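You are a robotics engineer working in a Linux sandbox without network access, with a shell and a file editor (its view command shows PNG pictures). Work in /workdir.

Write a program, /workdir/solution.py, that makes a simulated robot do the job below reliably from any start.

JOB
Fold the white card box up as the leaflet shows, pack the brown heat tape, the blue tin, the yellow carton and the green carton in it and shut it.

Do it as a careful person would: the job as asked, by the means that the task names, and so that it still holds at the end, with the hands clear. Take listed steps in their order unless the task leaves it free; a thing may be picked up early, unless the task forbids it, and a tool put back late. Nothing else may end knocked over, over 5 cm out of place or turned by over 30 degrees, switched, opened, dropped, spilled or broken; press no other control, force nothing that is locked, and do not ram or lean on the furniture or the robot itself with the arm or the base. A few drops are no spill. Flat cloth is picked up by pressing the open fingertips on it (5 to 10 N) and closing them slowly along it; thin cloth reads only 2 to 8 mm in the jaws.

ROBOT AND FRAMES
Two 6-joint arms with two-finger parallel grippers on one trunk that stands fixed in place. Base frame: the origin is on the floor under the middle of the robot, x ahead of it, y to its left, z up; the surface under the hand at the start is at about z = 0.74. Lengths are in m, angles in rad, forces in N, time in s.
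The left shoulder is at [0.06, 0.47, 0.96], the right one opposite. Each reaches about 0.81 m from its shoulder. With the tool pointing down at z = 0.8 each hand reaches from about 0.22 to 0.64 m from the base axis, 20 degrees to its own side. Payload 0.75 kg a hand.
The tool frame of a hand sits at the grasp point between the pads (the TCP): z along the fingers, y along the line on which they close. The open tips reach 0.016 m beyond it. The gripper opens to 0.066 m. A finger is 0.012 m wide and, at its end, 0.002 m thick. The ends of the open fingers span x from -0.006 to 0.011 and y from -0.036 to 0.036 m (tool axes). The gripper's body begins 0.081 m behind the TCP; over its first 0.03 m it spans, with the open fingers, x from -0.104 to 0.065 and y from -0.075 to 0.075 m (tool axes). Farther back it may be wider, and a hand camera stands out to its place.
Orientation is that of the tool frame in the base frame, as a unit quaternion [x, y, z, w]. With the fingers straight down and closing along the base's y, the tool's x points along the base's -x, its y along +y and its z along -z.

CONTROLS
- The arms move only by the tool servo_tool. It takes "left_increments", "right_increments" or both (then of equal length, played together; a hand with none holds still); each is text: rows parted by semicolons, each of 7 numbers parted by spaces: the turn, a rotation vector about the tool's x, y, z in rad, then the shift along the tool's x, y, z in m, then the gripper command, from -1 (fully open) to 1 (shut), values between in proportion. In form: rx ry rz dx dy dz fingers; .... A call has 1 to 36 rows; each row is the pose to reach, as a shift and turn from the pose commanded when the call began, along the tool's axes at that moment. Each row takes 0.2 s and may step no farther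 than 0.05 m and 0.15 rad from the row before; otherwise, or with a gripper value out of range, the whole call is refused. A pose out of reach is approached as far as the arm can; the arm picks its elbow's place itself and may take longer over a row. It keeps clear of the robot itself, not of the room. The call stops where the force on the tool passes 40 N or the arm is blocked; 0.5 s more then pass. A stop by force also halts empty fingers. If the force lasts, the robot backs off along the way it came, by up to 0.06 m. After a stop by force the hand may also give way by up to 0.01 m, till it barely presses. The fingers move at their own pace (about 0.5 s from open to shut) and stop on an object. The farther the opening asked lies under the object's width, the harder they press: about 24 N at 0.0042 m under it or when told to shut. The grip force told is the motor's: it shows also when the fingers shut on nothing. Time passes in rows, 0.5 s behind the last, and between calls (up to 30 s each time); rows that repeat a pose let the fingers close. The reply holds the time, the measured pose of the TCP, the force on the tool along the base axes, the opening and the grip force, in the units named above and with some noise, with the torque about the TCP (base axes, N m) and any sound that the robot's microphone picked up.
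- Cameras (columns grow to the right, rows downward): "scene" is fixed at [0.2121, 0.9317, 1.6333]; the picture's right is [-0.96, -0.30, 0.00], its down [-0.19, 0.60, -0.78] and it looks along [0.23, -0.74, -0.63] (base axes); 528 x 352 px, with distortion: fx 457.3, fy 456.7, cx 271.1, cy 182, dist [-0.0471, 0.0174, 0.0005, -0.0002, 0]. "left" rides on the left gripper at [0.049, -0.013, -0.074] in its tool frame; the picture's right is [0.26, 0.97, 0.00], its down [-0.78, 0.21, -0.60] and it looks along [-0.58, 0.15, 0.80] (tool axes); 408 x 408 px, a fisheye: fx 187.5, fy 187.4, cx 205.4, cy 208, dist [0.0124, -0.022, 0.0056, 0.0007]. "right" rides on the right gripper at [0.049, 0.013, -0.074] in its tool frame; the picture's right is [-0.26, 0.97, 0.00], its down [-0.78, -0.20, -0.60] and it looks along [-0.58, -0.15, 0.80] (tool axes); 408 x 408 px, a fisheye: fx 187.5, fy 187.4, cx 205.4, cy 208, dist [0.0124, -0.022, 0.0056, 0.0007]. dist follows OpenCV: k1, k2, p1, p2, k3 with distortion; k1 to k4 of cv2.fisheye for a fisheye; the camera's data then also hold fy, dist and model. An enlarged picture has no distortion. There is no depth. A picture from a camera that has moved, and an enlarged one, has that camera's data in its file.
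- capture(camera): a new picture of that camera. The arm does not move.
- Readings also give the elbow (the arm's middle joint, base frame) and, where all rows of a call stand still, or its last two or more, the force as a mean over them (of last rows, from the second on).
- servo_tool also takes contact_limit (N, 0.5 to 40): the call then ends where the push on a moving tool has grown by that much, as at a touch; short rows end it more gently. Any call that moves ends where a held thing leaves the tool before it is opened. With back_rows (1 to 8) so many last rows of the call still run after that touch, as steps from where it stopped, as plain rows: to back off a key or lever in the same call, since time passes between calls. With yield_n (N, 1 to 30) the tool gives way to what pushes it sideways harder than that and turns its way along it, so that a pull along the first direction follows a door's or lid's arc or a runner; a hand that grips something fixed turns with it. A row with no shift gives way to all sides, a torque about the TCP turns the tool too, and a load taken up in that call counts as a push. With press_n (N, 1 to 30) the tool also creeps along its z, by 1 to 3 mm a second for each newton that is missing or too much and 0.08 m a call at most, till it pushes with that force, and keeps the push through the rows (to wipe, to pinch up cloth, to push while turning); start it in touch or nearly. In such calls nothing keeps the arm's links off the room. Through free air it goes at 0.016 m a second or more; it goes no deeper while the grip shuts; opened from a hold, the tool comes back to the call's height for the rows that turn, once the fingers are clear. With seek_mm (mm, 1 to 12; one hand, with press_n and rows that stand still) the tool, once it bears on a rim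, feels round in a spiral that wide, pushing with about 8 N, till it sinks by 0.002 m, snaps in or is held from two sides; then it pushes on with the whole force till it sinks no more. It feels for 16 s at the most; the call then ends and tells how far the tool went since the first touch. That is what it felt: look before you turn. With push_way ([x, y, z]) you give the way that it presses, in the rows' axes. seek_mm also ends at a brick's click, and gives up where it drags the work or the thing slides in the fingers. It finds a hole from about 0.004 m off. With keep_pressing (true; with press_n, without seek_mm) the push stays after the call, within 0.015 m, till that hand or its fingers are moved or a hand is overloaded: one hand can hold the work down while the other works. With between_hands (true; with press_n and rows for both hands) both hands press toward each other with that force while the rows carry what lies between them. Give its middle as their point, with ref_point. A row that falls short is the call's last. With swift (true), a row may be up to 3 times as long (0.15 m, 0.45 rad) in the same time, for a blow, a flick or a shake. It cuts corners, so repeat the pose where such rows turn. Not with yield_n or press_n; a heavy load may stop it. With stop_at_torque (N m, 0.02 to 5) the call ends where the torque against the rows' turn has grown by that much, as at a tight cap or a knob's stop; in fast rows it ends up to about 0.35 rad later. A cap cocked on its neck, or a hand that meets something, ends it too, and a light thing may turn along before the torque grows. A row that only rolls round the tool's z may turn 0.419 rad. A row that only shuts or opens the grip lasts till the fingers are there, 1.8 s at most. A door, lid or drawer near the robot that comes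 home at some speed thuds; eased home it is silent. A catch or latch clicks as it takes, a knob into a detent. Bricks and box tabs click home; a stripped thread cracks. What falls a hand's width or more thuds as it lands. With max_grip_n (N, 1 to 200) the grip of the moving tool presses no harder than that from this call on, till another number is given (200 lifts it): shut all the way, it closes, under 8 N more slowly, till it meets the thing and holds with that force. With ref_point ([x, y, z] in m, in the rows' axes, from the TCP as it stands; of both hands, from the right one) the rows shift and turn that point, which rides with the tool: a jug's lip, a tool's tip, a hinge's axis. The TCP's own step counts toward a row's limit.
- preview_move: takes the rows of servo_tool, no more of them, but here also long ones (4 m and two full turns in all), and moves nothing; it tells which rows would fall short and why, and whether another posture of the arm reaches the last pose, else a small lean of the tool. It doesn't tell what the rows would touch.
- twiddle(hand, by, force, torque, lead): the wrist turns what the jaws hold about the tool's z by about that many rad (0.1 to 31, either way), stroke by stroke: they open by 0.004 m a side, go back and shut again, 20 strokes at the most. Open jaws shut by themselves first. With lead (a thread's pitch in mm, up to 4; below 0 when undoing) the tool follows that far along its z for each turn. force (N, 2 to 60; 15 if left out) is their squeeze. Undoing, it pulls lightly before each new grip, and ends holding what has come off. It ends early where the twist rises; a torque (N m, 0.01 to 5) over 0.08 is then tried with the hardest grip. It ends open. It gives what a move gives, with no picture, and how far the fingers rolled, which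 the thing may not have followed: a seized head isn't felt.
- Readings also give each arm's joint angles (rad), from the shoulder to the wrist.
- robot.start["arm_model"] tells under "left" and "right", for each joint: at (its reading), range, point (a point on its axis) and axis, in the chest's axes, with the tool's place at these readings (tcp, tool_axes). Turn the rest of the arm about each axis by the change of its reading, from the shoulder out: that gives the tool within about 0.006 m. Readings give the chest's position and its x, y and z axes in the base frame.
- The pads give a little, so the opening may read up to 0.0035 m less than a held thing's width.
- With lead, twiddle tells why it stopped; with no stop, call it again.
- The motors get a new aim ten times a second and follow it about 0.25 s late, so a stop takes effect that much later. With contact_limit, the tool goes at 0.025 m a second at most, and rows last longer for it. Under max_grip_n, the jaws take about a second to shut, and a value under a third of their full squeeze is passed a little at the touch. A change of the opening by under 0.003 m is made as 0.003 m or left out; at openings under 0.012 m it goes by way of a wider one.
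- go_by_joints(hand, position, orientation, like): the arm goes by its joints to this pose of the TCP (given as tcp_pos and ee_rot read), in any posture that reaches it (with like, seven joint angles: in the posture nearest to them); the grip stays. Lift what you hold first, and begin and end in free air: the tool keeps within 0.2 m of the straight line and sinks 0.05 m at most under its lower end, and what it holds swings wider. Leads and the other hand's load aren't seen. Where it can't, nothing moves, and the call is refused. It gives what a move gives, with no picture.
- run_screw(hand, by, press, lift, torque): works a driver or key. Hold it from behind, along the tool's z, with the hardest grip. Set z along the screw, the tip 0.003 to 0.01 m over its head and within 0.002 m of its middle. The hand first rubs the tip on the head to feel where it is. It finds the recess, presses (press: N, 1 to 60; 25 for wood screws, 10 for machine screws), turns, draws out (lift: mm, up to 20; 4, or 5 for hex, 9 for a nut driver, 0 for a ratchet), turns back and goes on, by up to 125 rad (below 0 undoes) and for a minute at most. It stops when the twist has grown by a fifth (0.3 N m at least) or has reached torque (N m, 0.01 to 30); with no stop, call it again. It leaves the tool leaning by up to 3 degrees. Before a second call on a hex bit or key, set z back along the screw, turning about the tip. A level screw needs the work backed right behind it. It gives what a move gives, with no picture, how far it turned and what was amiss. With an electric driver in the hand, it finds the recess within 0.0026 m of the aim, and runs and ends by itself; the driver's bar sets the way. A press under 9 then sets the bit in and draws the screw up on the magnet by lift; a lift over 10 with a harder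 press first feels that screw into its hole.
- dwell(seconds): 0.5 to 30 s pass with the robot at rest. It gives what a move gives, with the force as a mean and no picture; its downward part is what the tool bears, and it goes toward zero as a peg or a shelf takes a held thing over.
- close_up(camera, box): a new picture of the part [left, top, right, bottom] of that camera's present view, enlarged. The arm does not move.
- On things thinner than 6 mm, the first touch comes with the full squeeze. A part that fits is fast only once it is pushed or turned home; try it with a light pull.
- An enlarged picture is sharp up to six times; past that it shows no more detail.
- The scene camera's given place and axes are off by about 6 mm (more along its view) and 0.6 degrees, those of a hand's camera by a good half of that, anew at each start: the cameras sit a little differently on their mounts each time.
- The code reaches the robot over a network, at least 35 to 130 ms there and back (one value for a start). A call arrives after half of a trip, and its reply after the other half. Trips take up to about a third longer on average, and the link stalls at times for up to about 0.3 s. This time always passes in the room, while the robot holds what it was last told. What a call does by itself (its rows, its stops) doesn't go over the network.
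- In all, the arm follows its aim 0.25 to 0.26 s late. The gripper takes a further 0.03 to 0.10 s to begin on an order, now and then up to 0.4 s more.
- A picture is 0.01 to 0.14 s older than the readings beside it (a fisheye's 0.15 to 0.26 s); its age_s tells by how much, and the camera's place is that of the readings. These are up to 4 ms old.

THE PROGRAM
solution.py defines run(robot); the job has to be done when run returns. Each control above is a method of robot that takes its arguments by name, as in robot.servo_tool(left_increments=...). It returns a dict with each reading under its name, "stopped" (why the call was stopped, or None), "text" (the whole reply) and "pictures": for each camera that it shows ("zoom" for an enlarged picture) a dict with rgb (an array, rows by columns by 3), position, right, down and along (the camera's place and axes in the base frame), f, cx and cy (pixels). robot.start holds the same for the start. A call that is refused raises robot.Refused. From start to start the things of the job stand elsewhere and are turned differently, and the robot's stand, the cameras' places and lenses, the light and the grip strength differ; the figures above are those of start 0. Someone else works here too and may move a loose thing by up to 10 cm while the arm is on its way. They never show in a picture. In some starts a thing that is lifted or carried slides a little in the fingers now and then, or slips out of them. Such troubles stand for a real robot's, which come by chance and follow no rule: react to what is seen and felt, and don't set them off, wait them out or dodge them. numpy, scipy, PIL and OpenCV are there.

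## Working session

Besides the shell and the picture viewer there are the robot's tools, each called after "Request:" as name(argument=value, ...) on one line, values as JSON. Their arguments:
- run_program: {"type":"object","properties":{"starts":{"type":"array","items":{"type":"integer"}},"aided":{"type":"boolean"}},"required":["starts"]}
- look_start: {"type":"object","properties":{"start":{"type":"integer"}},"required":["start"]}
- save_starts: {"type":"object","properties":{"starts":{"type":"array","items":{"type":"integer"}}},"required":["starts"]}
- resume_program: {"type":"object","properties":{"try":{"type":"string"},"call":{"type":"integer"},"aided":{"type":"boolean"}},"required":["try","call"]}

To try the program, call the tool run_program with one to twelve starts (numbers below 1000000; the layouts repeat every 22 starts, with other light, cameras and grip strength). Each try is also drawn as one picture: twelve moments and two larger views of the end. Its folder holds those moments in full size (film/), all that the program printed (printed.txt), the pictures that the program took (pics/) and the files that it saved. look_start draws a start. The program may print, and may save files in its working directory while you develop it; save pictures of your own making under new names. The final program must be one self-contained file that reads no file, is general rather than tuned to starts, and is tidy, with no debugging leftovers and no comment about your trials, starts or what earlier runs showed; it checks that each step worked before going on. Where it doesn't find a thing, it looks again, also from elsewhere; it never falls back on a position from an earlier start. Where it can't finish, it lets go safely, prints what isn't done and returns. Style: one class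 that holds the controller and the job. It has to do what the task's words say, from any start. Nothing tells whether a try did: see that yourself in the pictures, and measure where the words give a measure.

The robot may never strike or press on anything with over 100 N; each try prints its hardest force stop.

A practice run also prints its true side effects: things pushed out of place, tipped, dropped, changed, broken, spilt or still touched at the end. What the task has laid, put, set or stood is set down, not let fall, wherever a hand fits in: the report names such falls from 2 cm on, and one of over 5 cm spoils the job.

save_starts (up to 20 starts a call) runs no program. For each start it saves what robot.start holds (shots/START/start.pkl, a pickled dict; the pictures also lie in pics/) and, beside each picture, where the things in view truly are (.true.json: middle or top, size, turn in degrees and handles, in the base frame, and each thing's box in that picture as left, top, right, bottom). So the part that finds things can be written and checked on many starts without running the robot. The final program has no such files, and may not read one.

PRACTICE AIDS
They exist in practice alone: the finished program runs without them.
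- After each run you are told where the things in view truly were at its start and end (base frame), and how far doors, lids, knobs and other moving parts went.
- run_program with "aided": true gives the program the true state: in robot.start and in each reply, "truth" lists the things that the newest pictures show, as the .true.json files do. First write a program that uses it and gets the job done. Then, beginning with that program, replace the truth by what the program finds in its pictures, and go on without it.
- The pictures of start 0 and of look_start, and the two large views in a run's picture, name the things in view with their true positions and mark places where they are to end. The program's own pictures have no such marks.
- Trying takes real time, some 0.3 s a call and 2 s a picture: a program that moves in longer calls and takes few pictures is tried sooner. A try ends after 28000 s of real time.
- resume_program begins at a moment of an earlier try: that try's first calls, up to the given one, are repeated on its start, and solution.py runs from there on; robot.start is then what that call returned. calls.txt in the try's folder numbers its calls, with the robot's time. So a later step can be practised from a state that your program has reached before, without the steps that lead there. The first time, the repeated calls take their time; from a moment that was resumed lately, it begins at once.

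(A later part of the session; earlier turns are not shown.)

```bash
cd /workdir && cat src/a_base.py; cat src/dev.py
```

```text
import re
import time
from types import SimpleNamespace

import cv2
import numpy as np
from scipy.spatial.transform import Rotation

MM, DEG = 1e-3, np.pi / 180
X, Y, Z = np.eye(3)
HANDS = ('left', 'right')
OTHER = {'left': 'right', 'right': 'left'}
SIDE = {'left': 1, 'right': -1}
TABLE_Z, TABLE_NEAR = 0.74, 0.3
ANYWHERE = 0.21


# ---------------------------------------------------------------- poses

def unit(v):
    v = np.asarray(v, float)
    return v / np.linalg.norm(v, axis=-1, keepdims=True)


def turn(vector):
    return cv2.Rodrigues(np.asarray(vector, float))[0]


def rotvec(T):
    return Rotation.from_matrix(T[:3, :3]).as_rotvec()


def pose(R=None, p=(0, 0, 0)):
    T = np.eye(4)
    if R is not None:
        T[:3, :3] = R
    T[:3, 3] = p
    return T


def shift(v):
    return pose(None, v)


def inv(T):
    return pose(T[:3, :3].T, -T[:3, :3].T @ T[:3, 3])


def apply(T, points):
    return np.asarray(points, float) @ T[:3, :3].T + T[:3, 3]


def about(point, axis, angle):
    R = turn(np.asarray(axis, float) * angle)
    return pose(R, point - R @ point)


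def gap(A, B):
    """Shift and turn that lead from pose A to pose B."""
    return np.r_[B[:3, 3] - A[:3, 3], rotvec(B @ inv(A))]


def blend(A, B, t):
    g = t * gap(A, B)
    return pose(turn(g[3:]) @ A[:3, :3], A[:3, 3] + g[:3])


def axes(z, x):
    """Tool axes with the fingers along z and the camera's side of the hand towards x."""
    z = unit(z)
    x = unit(x - z * np.dot(x, z))
    return np.c_[x, np.cross(z, x), z]


def wrap(angle):
    return (angle + np.pi) % (2 * np.pi) - np.pi


# ---------------------------------------------------------------- arms

JOINTS = [0, 1, 3, 4, 5, 6]
STIFFNESS = np.array([48, 200, 205, 20, 37, 14.0])
JAW_MAX, WRIST_REACH = 66 * MM, 0.598
TIP = np.array([3.6, 0, 16]) * MM


def make_arm(model, chest):
    at, limits, point, axis = (np.array(model[key], float)[JOINTS] for key in ('at', 'range', 'point', 'axis'))
    tool = pose(Rotation.from_matrix(np.array(model['tool_axes']).T).as_matrix(), model['tcp'])
    return SimpleNamespace(at=at, limits=limits, point=apply(chest, point), tool=chest @ tool,
                           axis=np.array([unit(chest[:3, :3] @ a) for a in axis]))


def forward(arm, q):
    """Tool pose, Jacobian and the joints' places at these joint angles."""
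    T, directions, points = np.eye(4), [], []
    for point, axis, angle in zip(arm.point, arm.axis, q - arm.at):
        directions.append(T[:3, :3] @ axis)
        points.append(T[:3, :3] @ point + T[:3, 3])
        T = T @ about(point, axis, angle)
    T, directions, points = T @ arm.tool, np.array(directions), np.array(points)
    return T, np.vstack([np.cross(directions, T[:3, 3] - points).T, directions.T]), points


def in_reach(arm, tool):
    """Whether the wrist gets there with the elbow short of straight and the shoulder short of its stop."""
    wrist = apply(tool, -0.2 * Z) - arm.point[1]
    span = np.linalg.norm(wrist)
    return span < WRIST_REACH - 5 * MM and np.arcsin(wrist[2] / span) + np.arccos((span + 0.0036 / span) / 0.612) > 13.5 * DEG


def servo_lag(arm, q, sense):
    """How far each joint's aim has to lead it, against sag and against friction in the given sense."""
    T, _, points = forward(arm, q)
    out = np.array([np.cos(q[0]) * X + np.sin(q[0]) * np.cross(arm.axis[0], X)])[0]
    levers = (np.array([points[2], points[3], points[4], T[:3, 3]]) - points[1]) @ out
    load = levers @ (6.4, 4.4, 5.9, 3.2)
    sag = np.array([0, 0.73 - 0.16 * load, 0.08, 0, 0, 0])
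    return (sag + sense * np.array([0.26, 0.26 + 0.06 * load, 0.38, 0.12, 0.12, 0.25])) * DEG


def finger_corners(side, opening):
    """Corners of one finger in the tool's axes."""
    rings = ((16, -1.3, 8.5, 0, 2), (-36, -19.3, 19.4, 4.9, 24), (-50, -30, 30, 6, 27), (-81, -22, 22, 6, 27))
    return np.array([(x * MM, side * (opening / 2 + y * MM), z * MM)
                     for z, *edge in rings for x in edge[:2] for y in edge[2:]])


def finger_points(opening, sides=(1, -1)):
    """Points along the edges of the fingers' wedges, in the tool's axes."""
    rings = np.array([finger_corners(side, opening).reshape(4, 4, 3) for side in sides])
    t = np.linspace(0, 1, 27)[:, None, None, None]
    return (rings[:, 0] + t * (rings[:, 1] - rings[:, 0])).reshape(-1, 3)


def make_hand_body():
    """Points that fill the gripper's rail, its two camera housings and its palm, in the tool's axes."""
    blocks = (((-30, 30), (-75, 75), (-110, -81)), ((-106, -55), (-22, 22), (-135, -84)),
              ((30, 65), (-25, 25), (-100, -66)), ((-40, 40), (-40, 40), (-200, -110)), ((-30, 30), (-55, 55), (-81, -45)))
    grids = [np.meshgrid(*[np.linspace(a, b, (b - a) // 16 + 2) for a, b in block]) for block in blocks]
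    return np.concatenate([np.reshape(grid, (3, -1)).T for grid in grids]) * MM


HAND_BODY = make_hand_body()


def finger_rims(opening):
    """Points on the fingertips' outline as the hand's camera sees it, with the direction of each."""
    points, directions = [], []
    for s in (1, -1):
        near, far = (np.array([x * MM, s * opening / 2, 16 * MM]) for x in (8.5, -1.3))
        for start, way, first, last, sense in ((near + s * 2 * MM * Y, (0.21, s * 0.42, -1), 2, 26, s),
                                               (far, (-0.346, s * 0.095, -1), 2, 40, -s), (near, -X, 1.5, 8.3, -s)):
            points += [start + np.array(way) * t * MM for t in np.linspace(first, last, 14)]
            directions += [sense * unit(way)] * 14
    return np.array(points), np.array(directions)


# ---------------------------------------------------------------- cameras

def make_view(picture):
    rgb = np.asarray(picture['rgb'])
    frame = Rotation.from_matrix(np.c_[picture['right'], picture['down'], picture['along']]).as_matrix()
    return SimpleNamespace(rgb=rgb, size=np.array(rgb.shape[1::-1]), told=pose(frame, picture['position']),
                           f=np.array([picture['f'], picture.get('fy', picture['f'])]),
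                           centre=np.array([picture['cx'], picture['cy']]),
                           dist=np.asarray(picture.get('dist', np.zeros(5)), float),
                           fisheye=picture.get('model') == 'fisheye')


def project(view, camera, points):
    P = apply(inv(camera), points)
    k, xy = view.dist, P[..., :2]
    if view.fisheye:
        r = np.maximum(np.linalg.norm(xy, axis=-1, keepdims=True), 1e-9)
        a = np.arctan2(r, P[..., 2:])
        b = np.minimum(a, 1.4) ** 2
        xy = xy / r * a * (1 + b * (k[0] + b * (k[1] + b * (k[2] + b * k[3]))))
    else:
        xy = xy / np.maximum(P[..., 2:], 1e-3)
        r2 = np.minimum((xy ** 2).sum(-1, keepdims=True), 1.5)
        xy = xy * (1 + r2 * (k[0] + r2 * (k[1] + r2 * k[4]))) + 2 * xy * (xy @ k[[3, 2]])[..., None] + r2 * k[[3, 2]]
    return xy * view.f + view.centre


def project_with_slope(view, camera, points):
    pixels = project(view, camera, points)
    return pixels, np.stack([(project(view, camera, points + 1e-5 * e) - pixels) / 1e-5 for e in (X, Y, Z)], 2)


def shows(view, pixels, margin=3):
    inside = ((pixels > margin) & (pixels < view.size - 1 - margin)).all(-1)
    if view.fisheye:
        inside &= np.linalg.norm(pixels - view.centre, axis=-1) < 0.5 * view.size[0] + 10 - margin
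    return inside


def sample(image, pixels):
    grid = pixels.reshape(len(pixels), -1, 2).astype(np.float32)
    values = cv2.remap(image, grid, None, cv2.INTER_LINEAR, borderMode=cv2.BORDER_REPLICATE)
    return values.reshape(pixels.shape[:-1] + image.shape[2:])


def plan_view(view, camera, centre, half, cell):
    """A level grid about a point, its pixels in the picture, and which of them are free to see."""
    steps = np.arange(-half, half + 1) * cell
    grid = centre + np.stack([*np.meshgrid(steps, steps), np.zeros((len(steps),) * 2)], -1)
    pixels = project(view, camera, grid)
    return grid, pixels, shows(view, pixels) & (sample(view.mask, pixels) == 0)


def cast(points, eye, height):
    """Where the rays from the eye through these points meet a level plane."""
    return (eye + (points - eye) * (height - eye[2]) / np.minimum(points[:, 2:] - eye[2], -1e-3))[:, :2]


def best_match(image, kernel):
    """The greatest correlation with a kernel of odd size, and the cell that it is centred on."""
    padded = cv2.copyMakeBorder(image.astype(np.float32), *[len(kernel) // 2] * 4, cv2.BORDER_CONSTANT)
    score = cv2.matchTemplate(padded, kernel.astype(np.float32), cv2.TM_CCORR)
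    return score.max(), np.unravel_index(score.argmax(), score.shape)


def find_falls(image, pixels, normals, reach, least, either=False):
    """Along each normal: the offset in pixels of the likeliest fall in the image, and its depth (0 for none)."""
    most = np.ceil(np.max(reach)) + 2
    offsets = np.arange(-most, most + 0.1, 0.5)
    along = normals[:, ::-1] * (1, -1)
    profile = sum(sample(image, (pixels + k * along)[:, None] + normals[:, None] * offsets[:, None]) for k in (-1, 0, 1)) / 3
    fall, offsets = profile[:, :-4] - profile[:, 4:], offsets[3:-3]
    fall = np.where(np.reshape(either, (-1, 1)), np.abs(fall), fall)
    left, mid, right = fall[:, :-2], fall[:, 1:-1], fall[:, 2:]
    reach = np.reshape(reach, (-1, 1))
    peak = (mid >= left) & (mid > right) & (mid > least) & (np.abs(offsets) <= reach)
    rows, best = np.arange(len(pixels)), (peak * np.minimum(mid, 4 * least) * np.exp(-(offsets / reach) ** 2)).argmax(1)
    a, b, c = left[rows, best], mid[rows, best], right[rows, best]
    return offsets[best] + 0.25 * np.clip((c - a) / np.maximum(2 * b - a - c, 1e-6), -1, 1), b * peak[rows, best]


# ---------------------------------------------------------------- the box

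CARD = 2.8 * MM
SIDE_U, EAR_V = 81.6 * MM, 68.4 * MM
FRONT = ('front', 'top', 'inner')
LOCKED = (90, 79, 101)
FRONT_SHAPES = DEG * np.array([LOCKED] + [(front, top, bend - top) for front in range(0, 76, 3) for bend in range(0, 141, 3)
                                          for top in [min(0.55 * bend, 57)]])
LID_SHAPES = DEG * np.array([(88, 93)] + [(back, lid) for back in range(0, 91, 3) for lid in range(-5, back, 5)])
FRONT_HOLD = dict(u=0, v=-0.05, lean=40, opening=25 * MM, force=15)
FINGER_SPOTS = np.array([(138, 30, 0), (138, 55, 0), (126, -190, 0), (126, -213, 0), (0, 172, 0)]) * MM


def blank_panels():
    """name: (parent, point on its crease, way out from the crease, outline), in mm on the flat blank.

    u runs across the blank, v from the lid to the front wall; a name that ends in + lies at positive u."""
    def both(half):
        return half + [(-u, v) for u, v in reversed(half)]

    panels = {
        'base': (None, (0, 0), (0, 1), both([(81.6, -71.6), (81.6, 71.6)])),
        'front': ('base', (0, 71.6), (0, 1), both([(82.3, 71.6), (82.3, 109.7)])),
        'top': ('front', (0, 109.7), (0, 1), both([(78.2, 109.7), (78.2, 116.4)])),
        'inner': ('top', (0, 116.4), (0, 1), both([(78.2, 116.4), (75.2, 151.5)])),
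        'back': ('base', (0, -71.6), (0, -1), both([(81.3, -109.7), (81.3, -71.6)])),
        'lid': ('back', (0, -109.7), (0, -1), both([(77.3, -242.6), (77.3, -109.7)])),
        'flap': ('lid', (0, -242.6), (0, -1), both([(60.3, -271.9), (71.8, -242.6)])),
    }
    half = {
        'side': ('base', (81.6, 0), (1, 0), [(81.6, -68.4), (118.6, -68.4), (118.6, 68.4), (81.6, 68.4)]),
        'front ear': ('side', (100, 68.4), (0, 1),
                      [(84.1, 68.4), (116.8, 68.4), (116.8, 96.6), (106.8, 116.4), (84.1, 116.4)]),
        'back ear': ('side', (100, -68.4), (0, -1),
                     [(84.1, -113.2), (106.8, -113.2), (116.8, -93.2), (116.8, -68.4), (84.1, -68.4)]),
        'wing': ('lid', (77.3, -176), (1, 0), [(77.3, -235), (106.6, -223.9), (106.6, -148), (101, -136.9),
                                               (94.7, -127.7), (88.4, -120.6), (83, -116.9), (77.3, -115.8)]),
    }
    for name, (parent, point, way, outline) in half.items():
        for s, mark in ((1, '+'), (-1, '-')):
            panels[name + mark] = (parent + mark if parent == 'side' else parent, (s * point[0], point[1]),
                                   (s * way[0], way[1]), [(s * u, v) for u, v in outline[::s]])
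    return panels


def make_panels():
    """The box as rigid panels on creases; its frame sits in the middle of the base's thickness."""
    drawn = blank_panels()
    names = list(drawn)
    P = SimpleNamespace(names=names, index={name: i for i, name in enumerate(names)})
    P.parent = [P.index.get(p[0]) for p in drawn.values()]
    P.pivot = np.array([[*p[1], 0] for p in drawn.values()]) * MM
    P.way = np.array([[*p[2], 0] for p in drawn.values()], float)
    P.axis = np.cross(P.way, Z)
    P.outline = [np.array(p[3]) * MM for p in drawn.values()]
    P.outward = [np.array([unit((b - a)[::-1] * (1, -1)) for a, b in zip(o, np.roll(o, -1, 0))]) for o in P.outline]
    rings = [np.concatenate([np.linspace(a, b, 6, endpoint=False) for a, b in zip(o, np.roll(o, -1, 0))]) for o in P.outline]
    P.faces = [np.array([np.c_[ring, np.full(len(ring), w)] for w in (-CARD / 2, CARD / 2)]) for ring in rings]
    P.moved_by = np.zeros((len(names),) * 2)
    for i in range(1, len(names)):
        P.moved_by[i] = P.moved_by[P.parent[i]]
        P.moved_by[i, i] = 1
    return P


PANELS = make_panels()


def covers(i, points, grow=0.0):
    outward = PANELS.outward[i]
    return (points[:, :2] @ outward.T - (PANELS.outline[i] * outward).sum(1) < grow).all(1)


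def make_rims():
    """Points along the panels' rims on the flat blank; those on a crease name the panel that turns about it."""
    lines = [(i, a, b) for i, o in enumerate(PANELS.outline) for a, b in zip(o, np.roll(o, -1, 0))]
    for u in (26.4, -62.6):
        slot = np.array([(u, 62.6), (u, 67.2), (u + 36.2, 67.2), (u + 36.2, 62.6)]) * MM
        lines += [(0, a, b) for a, b in zip(slot, np.roll(slot, -1, 0))]
        lines.append((PANELS.index['inner'], np.array([u + 33, 154.5]) * MM, np.array([u + 3, 154.5]) * MM))
    rims = []
    for i, a, b in lines:
        along, n = unit(b - a), max(1, int(np.linalg.norm(b - a) / (4 * MM)))
        for p in a + (b - a) * ((np.arange(n) + 0.5) / n)[:, None]:
            beyond = (p + 0.5 * MM * along[::-1] * (1, -1))[None]
            across = [j for j in range(len(PANELS.names)) if j != i and covers(j, beyond)[0]]
            crease = 0 if not across else i if PANELS.parent[i] == across[0] else across[0]
            if not (0.15 < p[1] < 0.153 and 0.025 < abs(p[0]) < 0.064):
                rims.append([i, crease, *p, 0, *along, 0])
    rims = np.array(rims)
    return SimpleNamespace(panel=rims[:, 0].astype(int), crease=rims[:, 1].astype(int), at=rims[:, 2:5], along=rims[:, 5:])


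RIMS = make_rims()


def panel_frames(box, folds):
    """For each panel, the map from the flat blank to where it is now."""
    frames = [box]
    for i in range(1, len(PANELS.names)):
        frames.append(frames[PANELS.parent[i]] @ about(PANELS.pivot[i], PANELS.axis[i], folds[i]))
    return np.array(frames)


def hidden_by_box(frames, eye, points, own=None, grow=0.5 * MM):
    hidden = np.zeros(len(points), bool)
    for i, frame in enumerate(frames):
        back = inv(frame)
        e, p = apply(back, eye), apply(back, points)
        for w in (-0.45 * CARD, 0.45 * CARD):
            t = (w - e[2]) / (p[:, 2] - e[2] + 1e-12)
            hidden |= (t > 0) & (t < 0.998) & covers(i, e + t[:, None] * (p - e), grow) & (own != i)
    return hidden


def seen_rims(frames, eye, only=None):
    """The box's visible outlines: cut rims of the faces that look at the eye, creases that turn away from it,
    and both edges of the finished front wall's bright top.

    Gives their places, directions along and outward, panels, and whether they may show only faintly."""
    pivots = np.einsum('nij,nj->ni', frames[:, :3, :3], PANELS.pivot) + frames[:, :3, 3]
    heights = ((eye - pivots) * frames[:, :3, 2]).sum(1)
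    turns_away = heights * heights[[0] + PANELS.parent[1:]] < 0
    front, top, inner = (PANELS.index[name] for name in FRONT)
    rolled = frames[top, 2, 2] < -0.95
    pick = (RIMS.crease == 0) | (RIMS.crease == RIMS.panel) & turns_away[RIMS.panel]
    if rolled:
        pick = pick & (RIMS.crease != inner) | (RIMS.panel == top)
    if only is not None:
        pick &= only[RIMS.panel]
    panel, cut = RIMS.panel[pick], RIMS.crease[pick] == 0
    ridge = rolled & (panel == top) & ~cut
    R = frames[panel, :3, :3]
    points = np.einsum('nij,nj->ni', R, RIMS.at[pick]) + frames[panel, :3, 3]
    along = np.einsum('nij,nj->ni', R, RIMS.along[pick])
    rays, beyond = unit(points - eye), np.cross(along, R[:, :, 2])
    outward = unit(np.cross(along, rays))
    outward *= np.sign((outward * beyond).sum(1))[:, None]
    face = np.sign(heights[panel])[:, None] * R[:, :, 2]
    points = points + np.select([cut[:, None], ridge[:, None]], [face, face + 0.7 * beyond], outward) * CARD / 2
    seen = ~hidden_by_box(frames, eye, points + ~cut[:, None] * outward * 1.5 * MM, panel)
    flutes = cut & ((rays * beyond).sum(1) < -0.25)
    seen &= ~cut | flutes | (np.abs((rays * R[:, :, 2]).sum(1)) > 0.04)
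    faint = ~flutes & ~ridge & hidden_by_box(frames, eye, eye + 5 * (points + 1.5 * MM * outward - eye), panel)
    faint |= rolled & (panel == front)
    return points[seen], along[seen], outward[seen], panel[seen], faint[seen]


def silhouette(view, camera, frames, only):
    """Where these panels cover the picture."""
    image = np.zeros(view.rgb.shape[:2], np.uint8)
    for i in np.flatnonzero(only):
        pixels = project(view, camera, apply(frames[i], PANELS.faces[i]))
        for face in np.round(8 * np.clip(pixels, -2000, 2000)).astype(np.int32):
            cv2.fillPoly(image, [face], 1, shift=3)
    return image


def distance_to_box(frames, points):
    """How near the nearest of these points comes to the card."""
    least = np.inf
    for frame, outline, outward in zip(frames, PANELS.outline, PANELS.outward):
        p = apply(inv(frame), points)
        beside = np.maximum((p[:, :2] @ outward.T - (outline * outward).sum(1)).max(1), 0)
        least = min(least, np.hypot(beside, np.maximum(np.abs(p[:, 2]) - CARD / 2, 0)).min())
    return least


# ---------------------------------------------------------------- the things to pack

ITEM_HEIGHT, CARRY, ITEM_GRIP = 16 * MM, 47 * MM, 18


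def make_items():
    """Each with its outline (x along its length), its place in the box, and a test of its colour.

    The tests take log(red / green) and log(green / blue) against the white card and are positive on the thing."""
    def yellowish(r, g):
        return g - 0.62 - 3 * np.maximum(r - 0.2, 0)

    circle = np.array([(np.cos(a), np.sin(a)) for a in np.arange(20) * np.pi / 10])
    square = np.array([(1, 1), (-1, 1), (-1, -1), (1, -1)])
    listed = (('brown heat tape', circle, (47, 47), 30, (-30, 28), lambda r, g: np.min([2 * (r - 0.6 * g - 0.07), g, 0.5 - r], 0)),
              ('blue tin', circle, (45, 45), 0, (31, 29), lambda r, g: np.minimum(-r - 0.14, 0.02 - g)),
              ('yellow carton', square, (56, 34), 0, (-31, -30), lambda r, g: yellowish(r, g) / 3),
              ('green carton', square, (62, 38), 0, (31, -30), lambda r, g: np.minimum(-r - 0.08, g - 0.04)))
    return [SimpleNamespace(name=name, round=shape is circle, outline=shape * size * MM / 2, width=size[1] * MM,
                            hole=hole * MM, span=(hole + 6 if hole else 16) * MM,
                            slot=np.array(slot) * MM, colour=colour, pose=None, in_box=None, moves=0)
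            for name, shape, size, hole, slot, colour in listed]


def item_corners(item, place, height=0.0):
    return apply(place, np.c_[item.outline, np.full(len(item.outline), height)])


def item_rim(item, place):
    corners = item_corners(item, place)
    return np.concatenate([t * corners + (1 - t) * np.roll(corners, 1, 0) for t in np.arange(0, 1, 1 if item.round else 0.2)])


def distance_to_item(item, points, place=None):
    p = apply(inv(item.pose if place is None else place), points)
    if item.round:
        beside = np.linalg.norm(p[:, :2], axis=1) - item.width / 2
    else:
        beside = (np.abs(p[:, :2]) - item.outline[0]).max(1)
    return np.maximum(beside, p[:, 2] - ITEM_HEIGHT).min()


# ================================================================ development only
import pickle, os, sys, traceback
np.set_printoptions(precision=1, suppress=True, linewidth=200, floatmode='fixed')
TRUE_NAMES = {'front wall': 'front', 'wall top': 'top', 'inner wall': 'inner', 'back wall': 'back', 'lid': 'lid', 'lid flap': 'flap',
              'left side': 'side+', 'right side': 'side-', 'left front ear': 'front ear+', 'right front ear': 'front ear-',
              'left back ear': 'back ear+', 'right back ear': 'back ear-', 'left lid wing': 'wing+', 'right lid wing': 'wing-'}
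SNAPS, LOOKS, LOG = {}, [], []
HELP, PEEK = False, True


def log(*a):
    LOG.append(' '.join(map(str, a)))


class Counter:
    def __init__(self, robot, n=0):
        self._r, self.n, self.last = robot, n, robot.start
        self.start, self.Refused = robot.start, robot.Refused

    def __getattr__(self, k):
        def f(**kw):
            self.n += 1
            self.last = getattr(self._r, k)(**kw)
            return self.last
        return f


class Dev(BoxPacker):
    verbose, stage = False, 0

    def truth(self):
        out = {}
        for t in self.robot.last.get('truth') or []:
            n = t['name'].replace('white card box ', '')
            if n in TRUE_NAMES: out[TRUE_NAMES[n]] = t['now']
            elif t['name'] == 'white card box': out['box'] = t
            else: out[t['name']] = t
        return out

    def note_drift(self, hand, off):
        if (off > (4 * MM, .7 * DEG)).any(): log('   #%d drift %s %.1f mm %.2f deg' % (self.robot.n, hand[0], off[0] / MM, off[1] / DEG))

    def picture(self, hand):
        self.view = BoxPacker.picture(self, hand)
        return self.view

    def look(self, hand, slid=3 * MM, far=45 * MM, least=0.5):
        before = pickle.dumps(self.state()); failed = None; who = sys._getframe(1).f_code.co_name
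        try: BoxPacker.look(self, hand, slid, far, least)
        except Setback as e: failed = e
        t, view, b = self.truth(), self.view, self.x[SLOT['box']]
        share = self.share
        LOOKS.append(dict(n=self.robot.n, who=who, hand=hand, slid=slid, far=far, least=least, state=before, truth=t))
        s = '#%d %s %s %.0f %.0f %.1f fit %.2f/%.0f' % (self.robot.n, who, hand[0], b[0] * 1000, b[1] * 1000, b[5] / DEG, share, view.rims.weight.sum())
        if 'box' in t:
            c = t['box']['centre']; yaw = wrap((t['box']['yaw'] - 180) * DEG)
            s += ' (T%+.0f %+.0f %+.0f%s)' % ((c[0] - b[0]) * 1000, (c[1] - b[1]) * 1000, (yaw - b[5]) / DEG, ' tilt %s' % t['box']['tilt'] if t['box']['tilt'] else '')
        bad = False
        for n in PANELS.names[1:]:
            a = t.get(n, self.fold(n)); said = self.__dict__.setdefault('said', {})
            off = n in t and abs(self.fold(n) - a) > 2.5
            if abs(a - said.get(n, 0)) > 1.4 or off:
                s += ' | %s %s%.0f' % (n, '%.0f/T' % self.fold(n) if off else '' if n in t else '~', a); said[n] = a
            if HELP and n in t and abs(self.fold(n) - a) > 4: self.expect(n, a, 1.5); bad = True
        log(s + (' FAILED' if failed else '')); self.snap()
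        if failed or bad: self.overlay(view, who)
        if failed and HELP and 'box' in t and np.linalg.norm(b[:2] - c[:2]) < .015 and slid < .03:
            for n in PANELS.names[1:]:
                if n in t: self.expect(n, t[n], 1)
            self.fit_box(view); failed = None
        if failed: raise failed
        return view

    def overlay(self, view, tag):
        im = cv2.resize(view.rgb[:, :, ::-1], None, fx=2, fy=2, interpolation=cv2.INTER_CUBIC)
        if hasattr(view, 'hit'):
            for p, hit in zip(view.rims.pixels, view.hit):
                cv2.circle(im, tuple(int(round((c + .5) * 2 - .5)) for c in p), 1, (0, 200, 0) if hit else (0, 0, 255), -1)
        cv2.imwrite('o%03d_%s.jpg' % (self.robot.n, tag), im)

    def peek(self, hand, tag):
        if not PEEK: return
        n0 = len(self.heard); self.listen(self.robot.capture(camera=hand)); tag += self.heard[n0:]; t = self.truth(); said = self.__dict__.setdefault('said', {}); s = ''
        for n in PANELS.names[1:]:
            if n in t and abs(t[n] - said.get(n, 0)) > 1.4: s += ' | %s %.0f' % (n, t[n]); said[n] = t[n]
        if 'box' in t:
            d = (t['box']['centre'][:2] - self.box()[:2, 3]) * 1000
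            s += ' (T%+.0f %+.0f%s)' % (*d, ' tilt %s' % t['box']['tilt'] if t['box']['tilt'] else '')
        log('  #%d %s%s' % (self.robot.n, tag, s)); self.snap()

    def tell(self, item, place, fill):
        t = self.truth().get(item.name); s = ''
        if t: s = ' (T%+.0f %+.0f %+.0f%s tilt %s)' % (*(t['centre'] - place[:3, 3] - .008 * Z) * 1000, '' if item.round else ' %+.0f' % (wrap(2 * (t['yaw'] * DEG - rotvec(place)[2])) / 2 / DEG), t['tilt'])
        log('  #%d %s %s %.0f %.0f fill %.2f%s box %s' % (self.robot.n, sys._getframe(1 + (sys._getframe(1).f_code.co_name == 'see_again')).f_code.co_name, item.name.split()[0], *place[:2, 3] * 1000, fill, s, apply(inv(self.box()), place[:3, 3])[:2] * 1000))

    def note_plan(self, item, p):
        log('  plan', item.name, p.hand, 'heading %.0f>%.0f lean %d>%d cost %.0f' % (p.heading / DEG, p.turned / DEG, p.lean, p.end, p.cost))

    def after_call(self, aims):
        self.snap()
        if self.verbose:
            B = self.box()
            log('  #%d' % self.robot.n, *['%s tip %s miss %s w %.1f/%.0fN F %s' % (h[0], apply(inv(B) @ self.tool(h), TIP) * 1000, B[:3, :3].T @ self.miss(h) * 1000, self.opening[h] * 1000, self.reply[h + '_grip_force'], B[:3, :3].T @ self.reply[h + '_force']) for h in aims])
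        for line in self.reply['text'].split('\n'):
            if any(w in line for w in ('sound', 'click', 'thud', 'heard', 'short')): log('  #%d' % self.robot.n, line[:200])
        if self.reply['stopped']: log('  #%d STOP' % self.robot.n, [f.name for f in traceback.extract_stack()][-5:-2], self.reply['stopped'][:100])

    def state(self):
        d = {k: v for k, v in self.__dict__.items() if k not in ('robot', 'view', 'reply', 'items')}
        d['reply'] = {k: v for k, v in self.reply.items() if k not in ('pictures', 'truth', 'arm_model')}
        d['items'] = [i.pose for i in self.items]; d['more'] = [(i.in_box, i.moves) for i in self.items]
        return d

    def snap(self):
        SNAPS[self.robot.n] = pickle.dumps((self.robot.n, self.state()))

    def save(self, tag):
        self.snap(); log('CHECKPOINT', tag, 'call', self.robot.n, 't', self.reply['time_s'])
        import zlib
        open('snaps.z', 'wb').write(zlib.compress(pickle.dumps((SNAPS, LOOKS)), 1)); open('log.txt', 'w').write('\n'.join(LOG) + '\n')

    @classmethod
    def load(cls, robot, n, d):
        self = cls.__new__(cls); self.interrupted = set(); self.locked = (*FRONT, 'front ear+', 'front ear-', 'side+', 'side-') if d.get('seated') else (); self.__dict__.update(d); self.robot = Counter(robot, n); self.items = make_items()
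        for i, p in zip(self.items, d['items']): i.pose = p
        for i, m in zip(self.items, d.get('more', [])): i.in_box, i.moves = m
        if d.get('seated'):
            for n in FRONT: self.expect(n, 89.5, .7)
            self.seated = False
        return self

    def note(self, tag, hand, expect=None):
        B = self.box()[:3, :3].T
        log('   #%d %s %s w %.1f%s/%.0fN miss %s F %s' % (self.robot.n, tag, hand[0], self.opening[hand] * 1000, '' if expect is None else '(%.1f)' % (expect * 1000), self.reply[hand + '_grip_force'], B @ self.miss(hand) * 1000, np.round(B @ self.reply[hand + '_force']).astype(int)))

    def go(self, last=7):
        for k, (what, step) in enumerate(self.steps()):
            if self.stage <= k < last:
                step(); self.stage = k + 1; self.save(what)
        if last == 7: self.withdraw()


def run(robot):
    j = Dev.load(robot, *pickle.loads(CK)) if 'CK' in globals() else Dev(Counter(robot))
    try:
        job(j)
    except Exception as e:
        log(traceback.format_exc()[-900:]); print('FAIL stage', j.stage, repr(e))
    j.save('end')
```

```bash
cd /workdir && cat dev/sum.py | head -40; grep -n "side-\|side+" runs/082_start34/log.txt | cut -c1-220 | head -60
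```

```text
"""sum.py RUN: anomalies per start"""
import sys,re,glob
for d in sorted(glob.glob('/workdir/runs/%s*'%sys.argv[1])):
    try: L=open(d+'/log.txt').read().split('\n')
    except Exception: print(d,'no log'); continue
    out=[]; strokes=[]; name=None
    for l in L:
        n=re.search(r'#(\d+)',l); n=n[1] if n else ''
        m=re.search(r'squeezed (\S+)',l)
        if m: name=m[1]
        if ' stroke ' in l and name:
            r=re.findall(r'\| (?:%s) (?:\S+/T|~)?(-?\d+)'%('top|inner' if name=='top' else re.escape(name)),l); strokes.append('%s%s'%(name.replace('side','s').replace('wing','w')+':',sum(map(int,r))))
        for nm,a,b in re.findall(r'\| ([a-z +-]+?) (-?\d+)/T(-?\d+)',l):
            if abs(int(a)-int(b))>5: out.append('#%s %s %s/T%s'%(n,nm,a,b))
        if 'FAILED' in l: out.append('#%s %s FAILED'%(n,l.split()[1]))
        if 'STOP' in l: out.append('#%s STOP %s %s'%(n,re.search(r"\[(.*?)\]",l)[1].replace("'",''),'40N' if '40 N' in l else l[-50:]))
        if 'short by' in l: out.append('#%s short %s'%(n,l[l.index('(row'):][:90]))
        if 'thud' in l: out.append('#%s thud'%n)
        if 'drift' in l and float(l.split()[3])>6: out.append(l.strip())
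        if 'tilt [' in l or re.search(r'tilt [1-9]\d',l): out.append('#%s tilt'%n)
        if 'CHECKPOINT' in l: out.append('<%s %s>'%(l.split()[-5],l.split()[-3]))
    pr=open(d+'/printed.txt').read().strip().replace('\n',' // ')
    print('==',d.split('/')[-1],'|',' '.join(strokes)); print('   ','; '.join(out)); 
    if pr: print('    PR:',re.sub(r'\(the readings.*?measured one','',pr)[:500])
24:   #55 squeezed side- l w 55.6(58.1)/8N miss [-1.2  2.1 -0.9] F [-2  1 19]
26:#59 stroke l 385 62 -4.3 fit 0.97/191 (T+6 +3 +0) | side- 2/T5
27:   #64 squeezed side- l w 55.6(58.1)/9N miss [-1.1  0.6 -0.8] F [-5  7 19]
29:#68 stroke l 391 58 -4.8 fit 0.97/201 (T+7 +4 +1) | side- 7/T9
35:   #90 squeezed side- l w 56.8(57.9)/8N miss [-0.8  1.3 -0.7] F [-3  4 20]
37:#94 stroke l 390 59 -5.9 fit 0.97/195 (T+5 +4 +1) | side- 14
46:  #108 over | side- 146 | front ear- -28 | back ear- -28 (T+5 +5)
47:#110 step l 389 57 -6.0 fit 0.91/221 (T+6 +5 +1) | side- 85 | front ear- -12 | back ear- -12
48:#115 lever_up l 391 57 -6.0 fit 0.96/164 (T+4 +5 +1) | side- ~87 | front ear- ~-13
49:   #120 squeezed side+ l w 58.0(58.1)/9N miss [ 0.6 -0.2 -0.8] F [-3  3 22]
51:#124 stroke l 385 58 -4.8 fit 0.96/164 (T+5 +6 +1) | side+ 3
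52:   #129 squeezed side+ l w 56.0(58.1)/9N miss [ 2.0  0.2 -0.7] F [ 7 -4 18]
54:#133 stroke l 378 59 -3.5 fit 0.96/162 (T+5 +6 +0) | side+ 8
55:#137 hold_down r 377 57 -3.6 fit 0.91/145 (T+6 +8 +1) | side- 85
63:  #148 over | side+ 136 | front ear+ -3 | back ear+ -3 (T+2 +9)
64:#150 step l 374 60 -1.1 fit 0.86/143 (T+5 +5 +1) | side+ 80 | front ear+ -1 | back ear+ -8/T-1
72:  #160 over | side+ 145 | front ear+ -24 | back ear+ -24 (T+5 +5)
73:#162 step l 374 60 -0.9 fit 0.93/153 (T+5 +5 +1) | side+ 86 | front ear+ -9 | back ear+ -9
81:  #172 over | side+ 148 | front ear+ -36 | back ear+ -36 (T+5 +5)
82:#174 step l 374 60 -0.7 fit 0.92/157 (T+4 +5 +1) | side+ 88 | front ear+ -16 | back ear+ -16
86:  #188 over | side+ 80 | back ear+ 161 (T+3 +5)
87:#190 fold_ear r 375 60 -0.6 fit 0.82/126 (T+3 +5 +1) | side+ 83/T79 | side- ~82 | back ear+ 91/T88
88:#192 fold_ear r 375 59 -0.8 fit 0.78/188 (T+3 +6 +1) | side+ 81/T79 | side- 85 | back ear+ ~90
89:  #194 over | side- 80 | back ear+ 88 | back ear- 162 (T+3 +6)
90:#196 fold_ear r 375 60 -0.6 fit 0.81/125 (T+3 +5 +1) | side+ ~81 | back ear- 89
91:#203 hold_down r 375 60 -0.7 fit 0.85/189 (T+3 +5 +1) | side+ 79 | front ear- ~-13
94:#212 fold_ear l 374 61 -0.5 fit 0.84/183 (T+4 +4 +0) | side+ 77 | front ear+ 92
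96:  #217 over | side- 78 | front ear- 165 (T+4 +4)
97:#219 fold_ear l 374 61 -0.3 fit 0.86/167 (T+4 +4 +0) | side- 76 | front ear- 90
98:#224 square_side l 374 61 -0.3 fit 0.83/194 (T+4 +4 +0) | side- 86
119:<run_path>.Trouble: squaring the side- panel did not work
```

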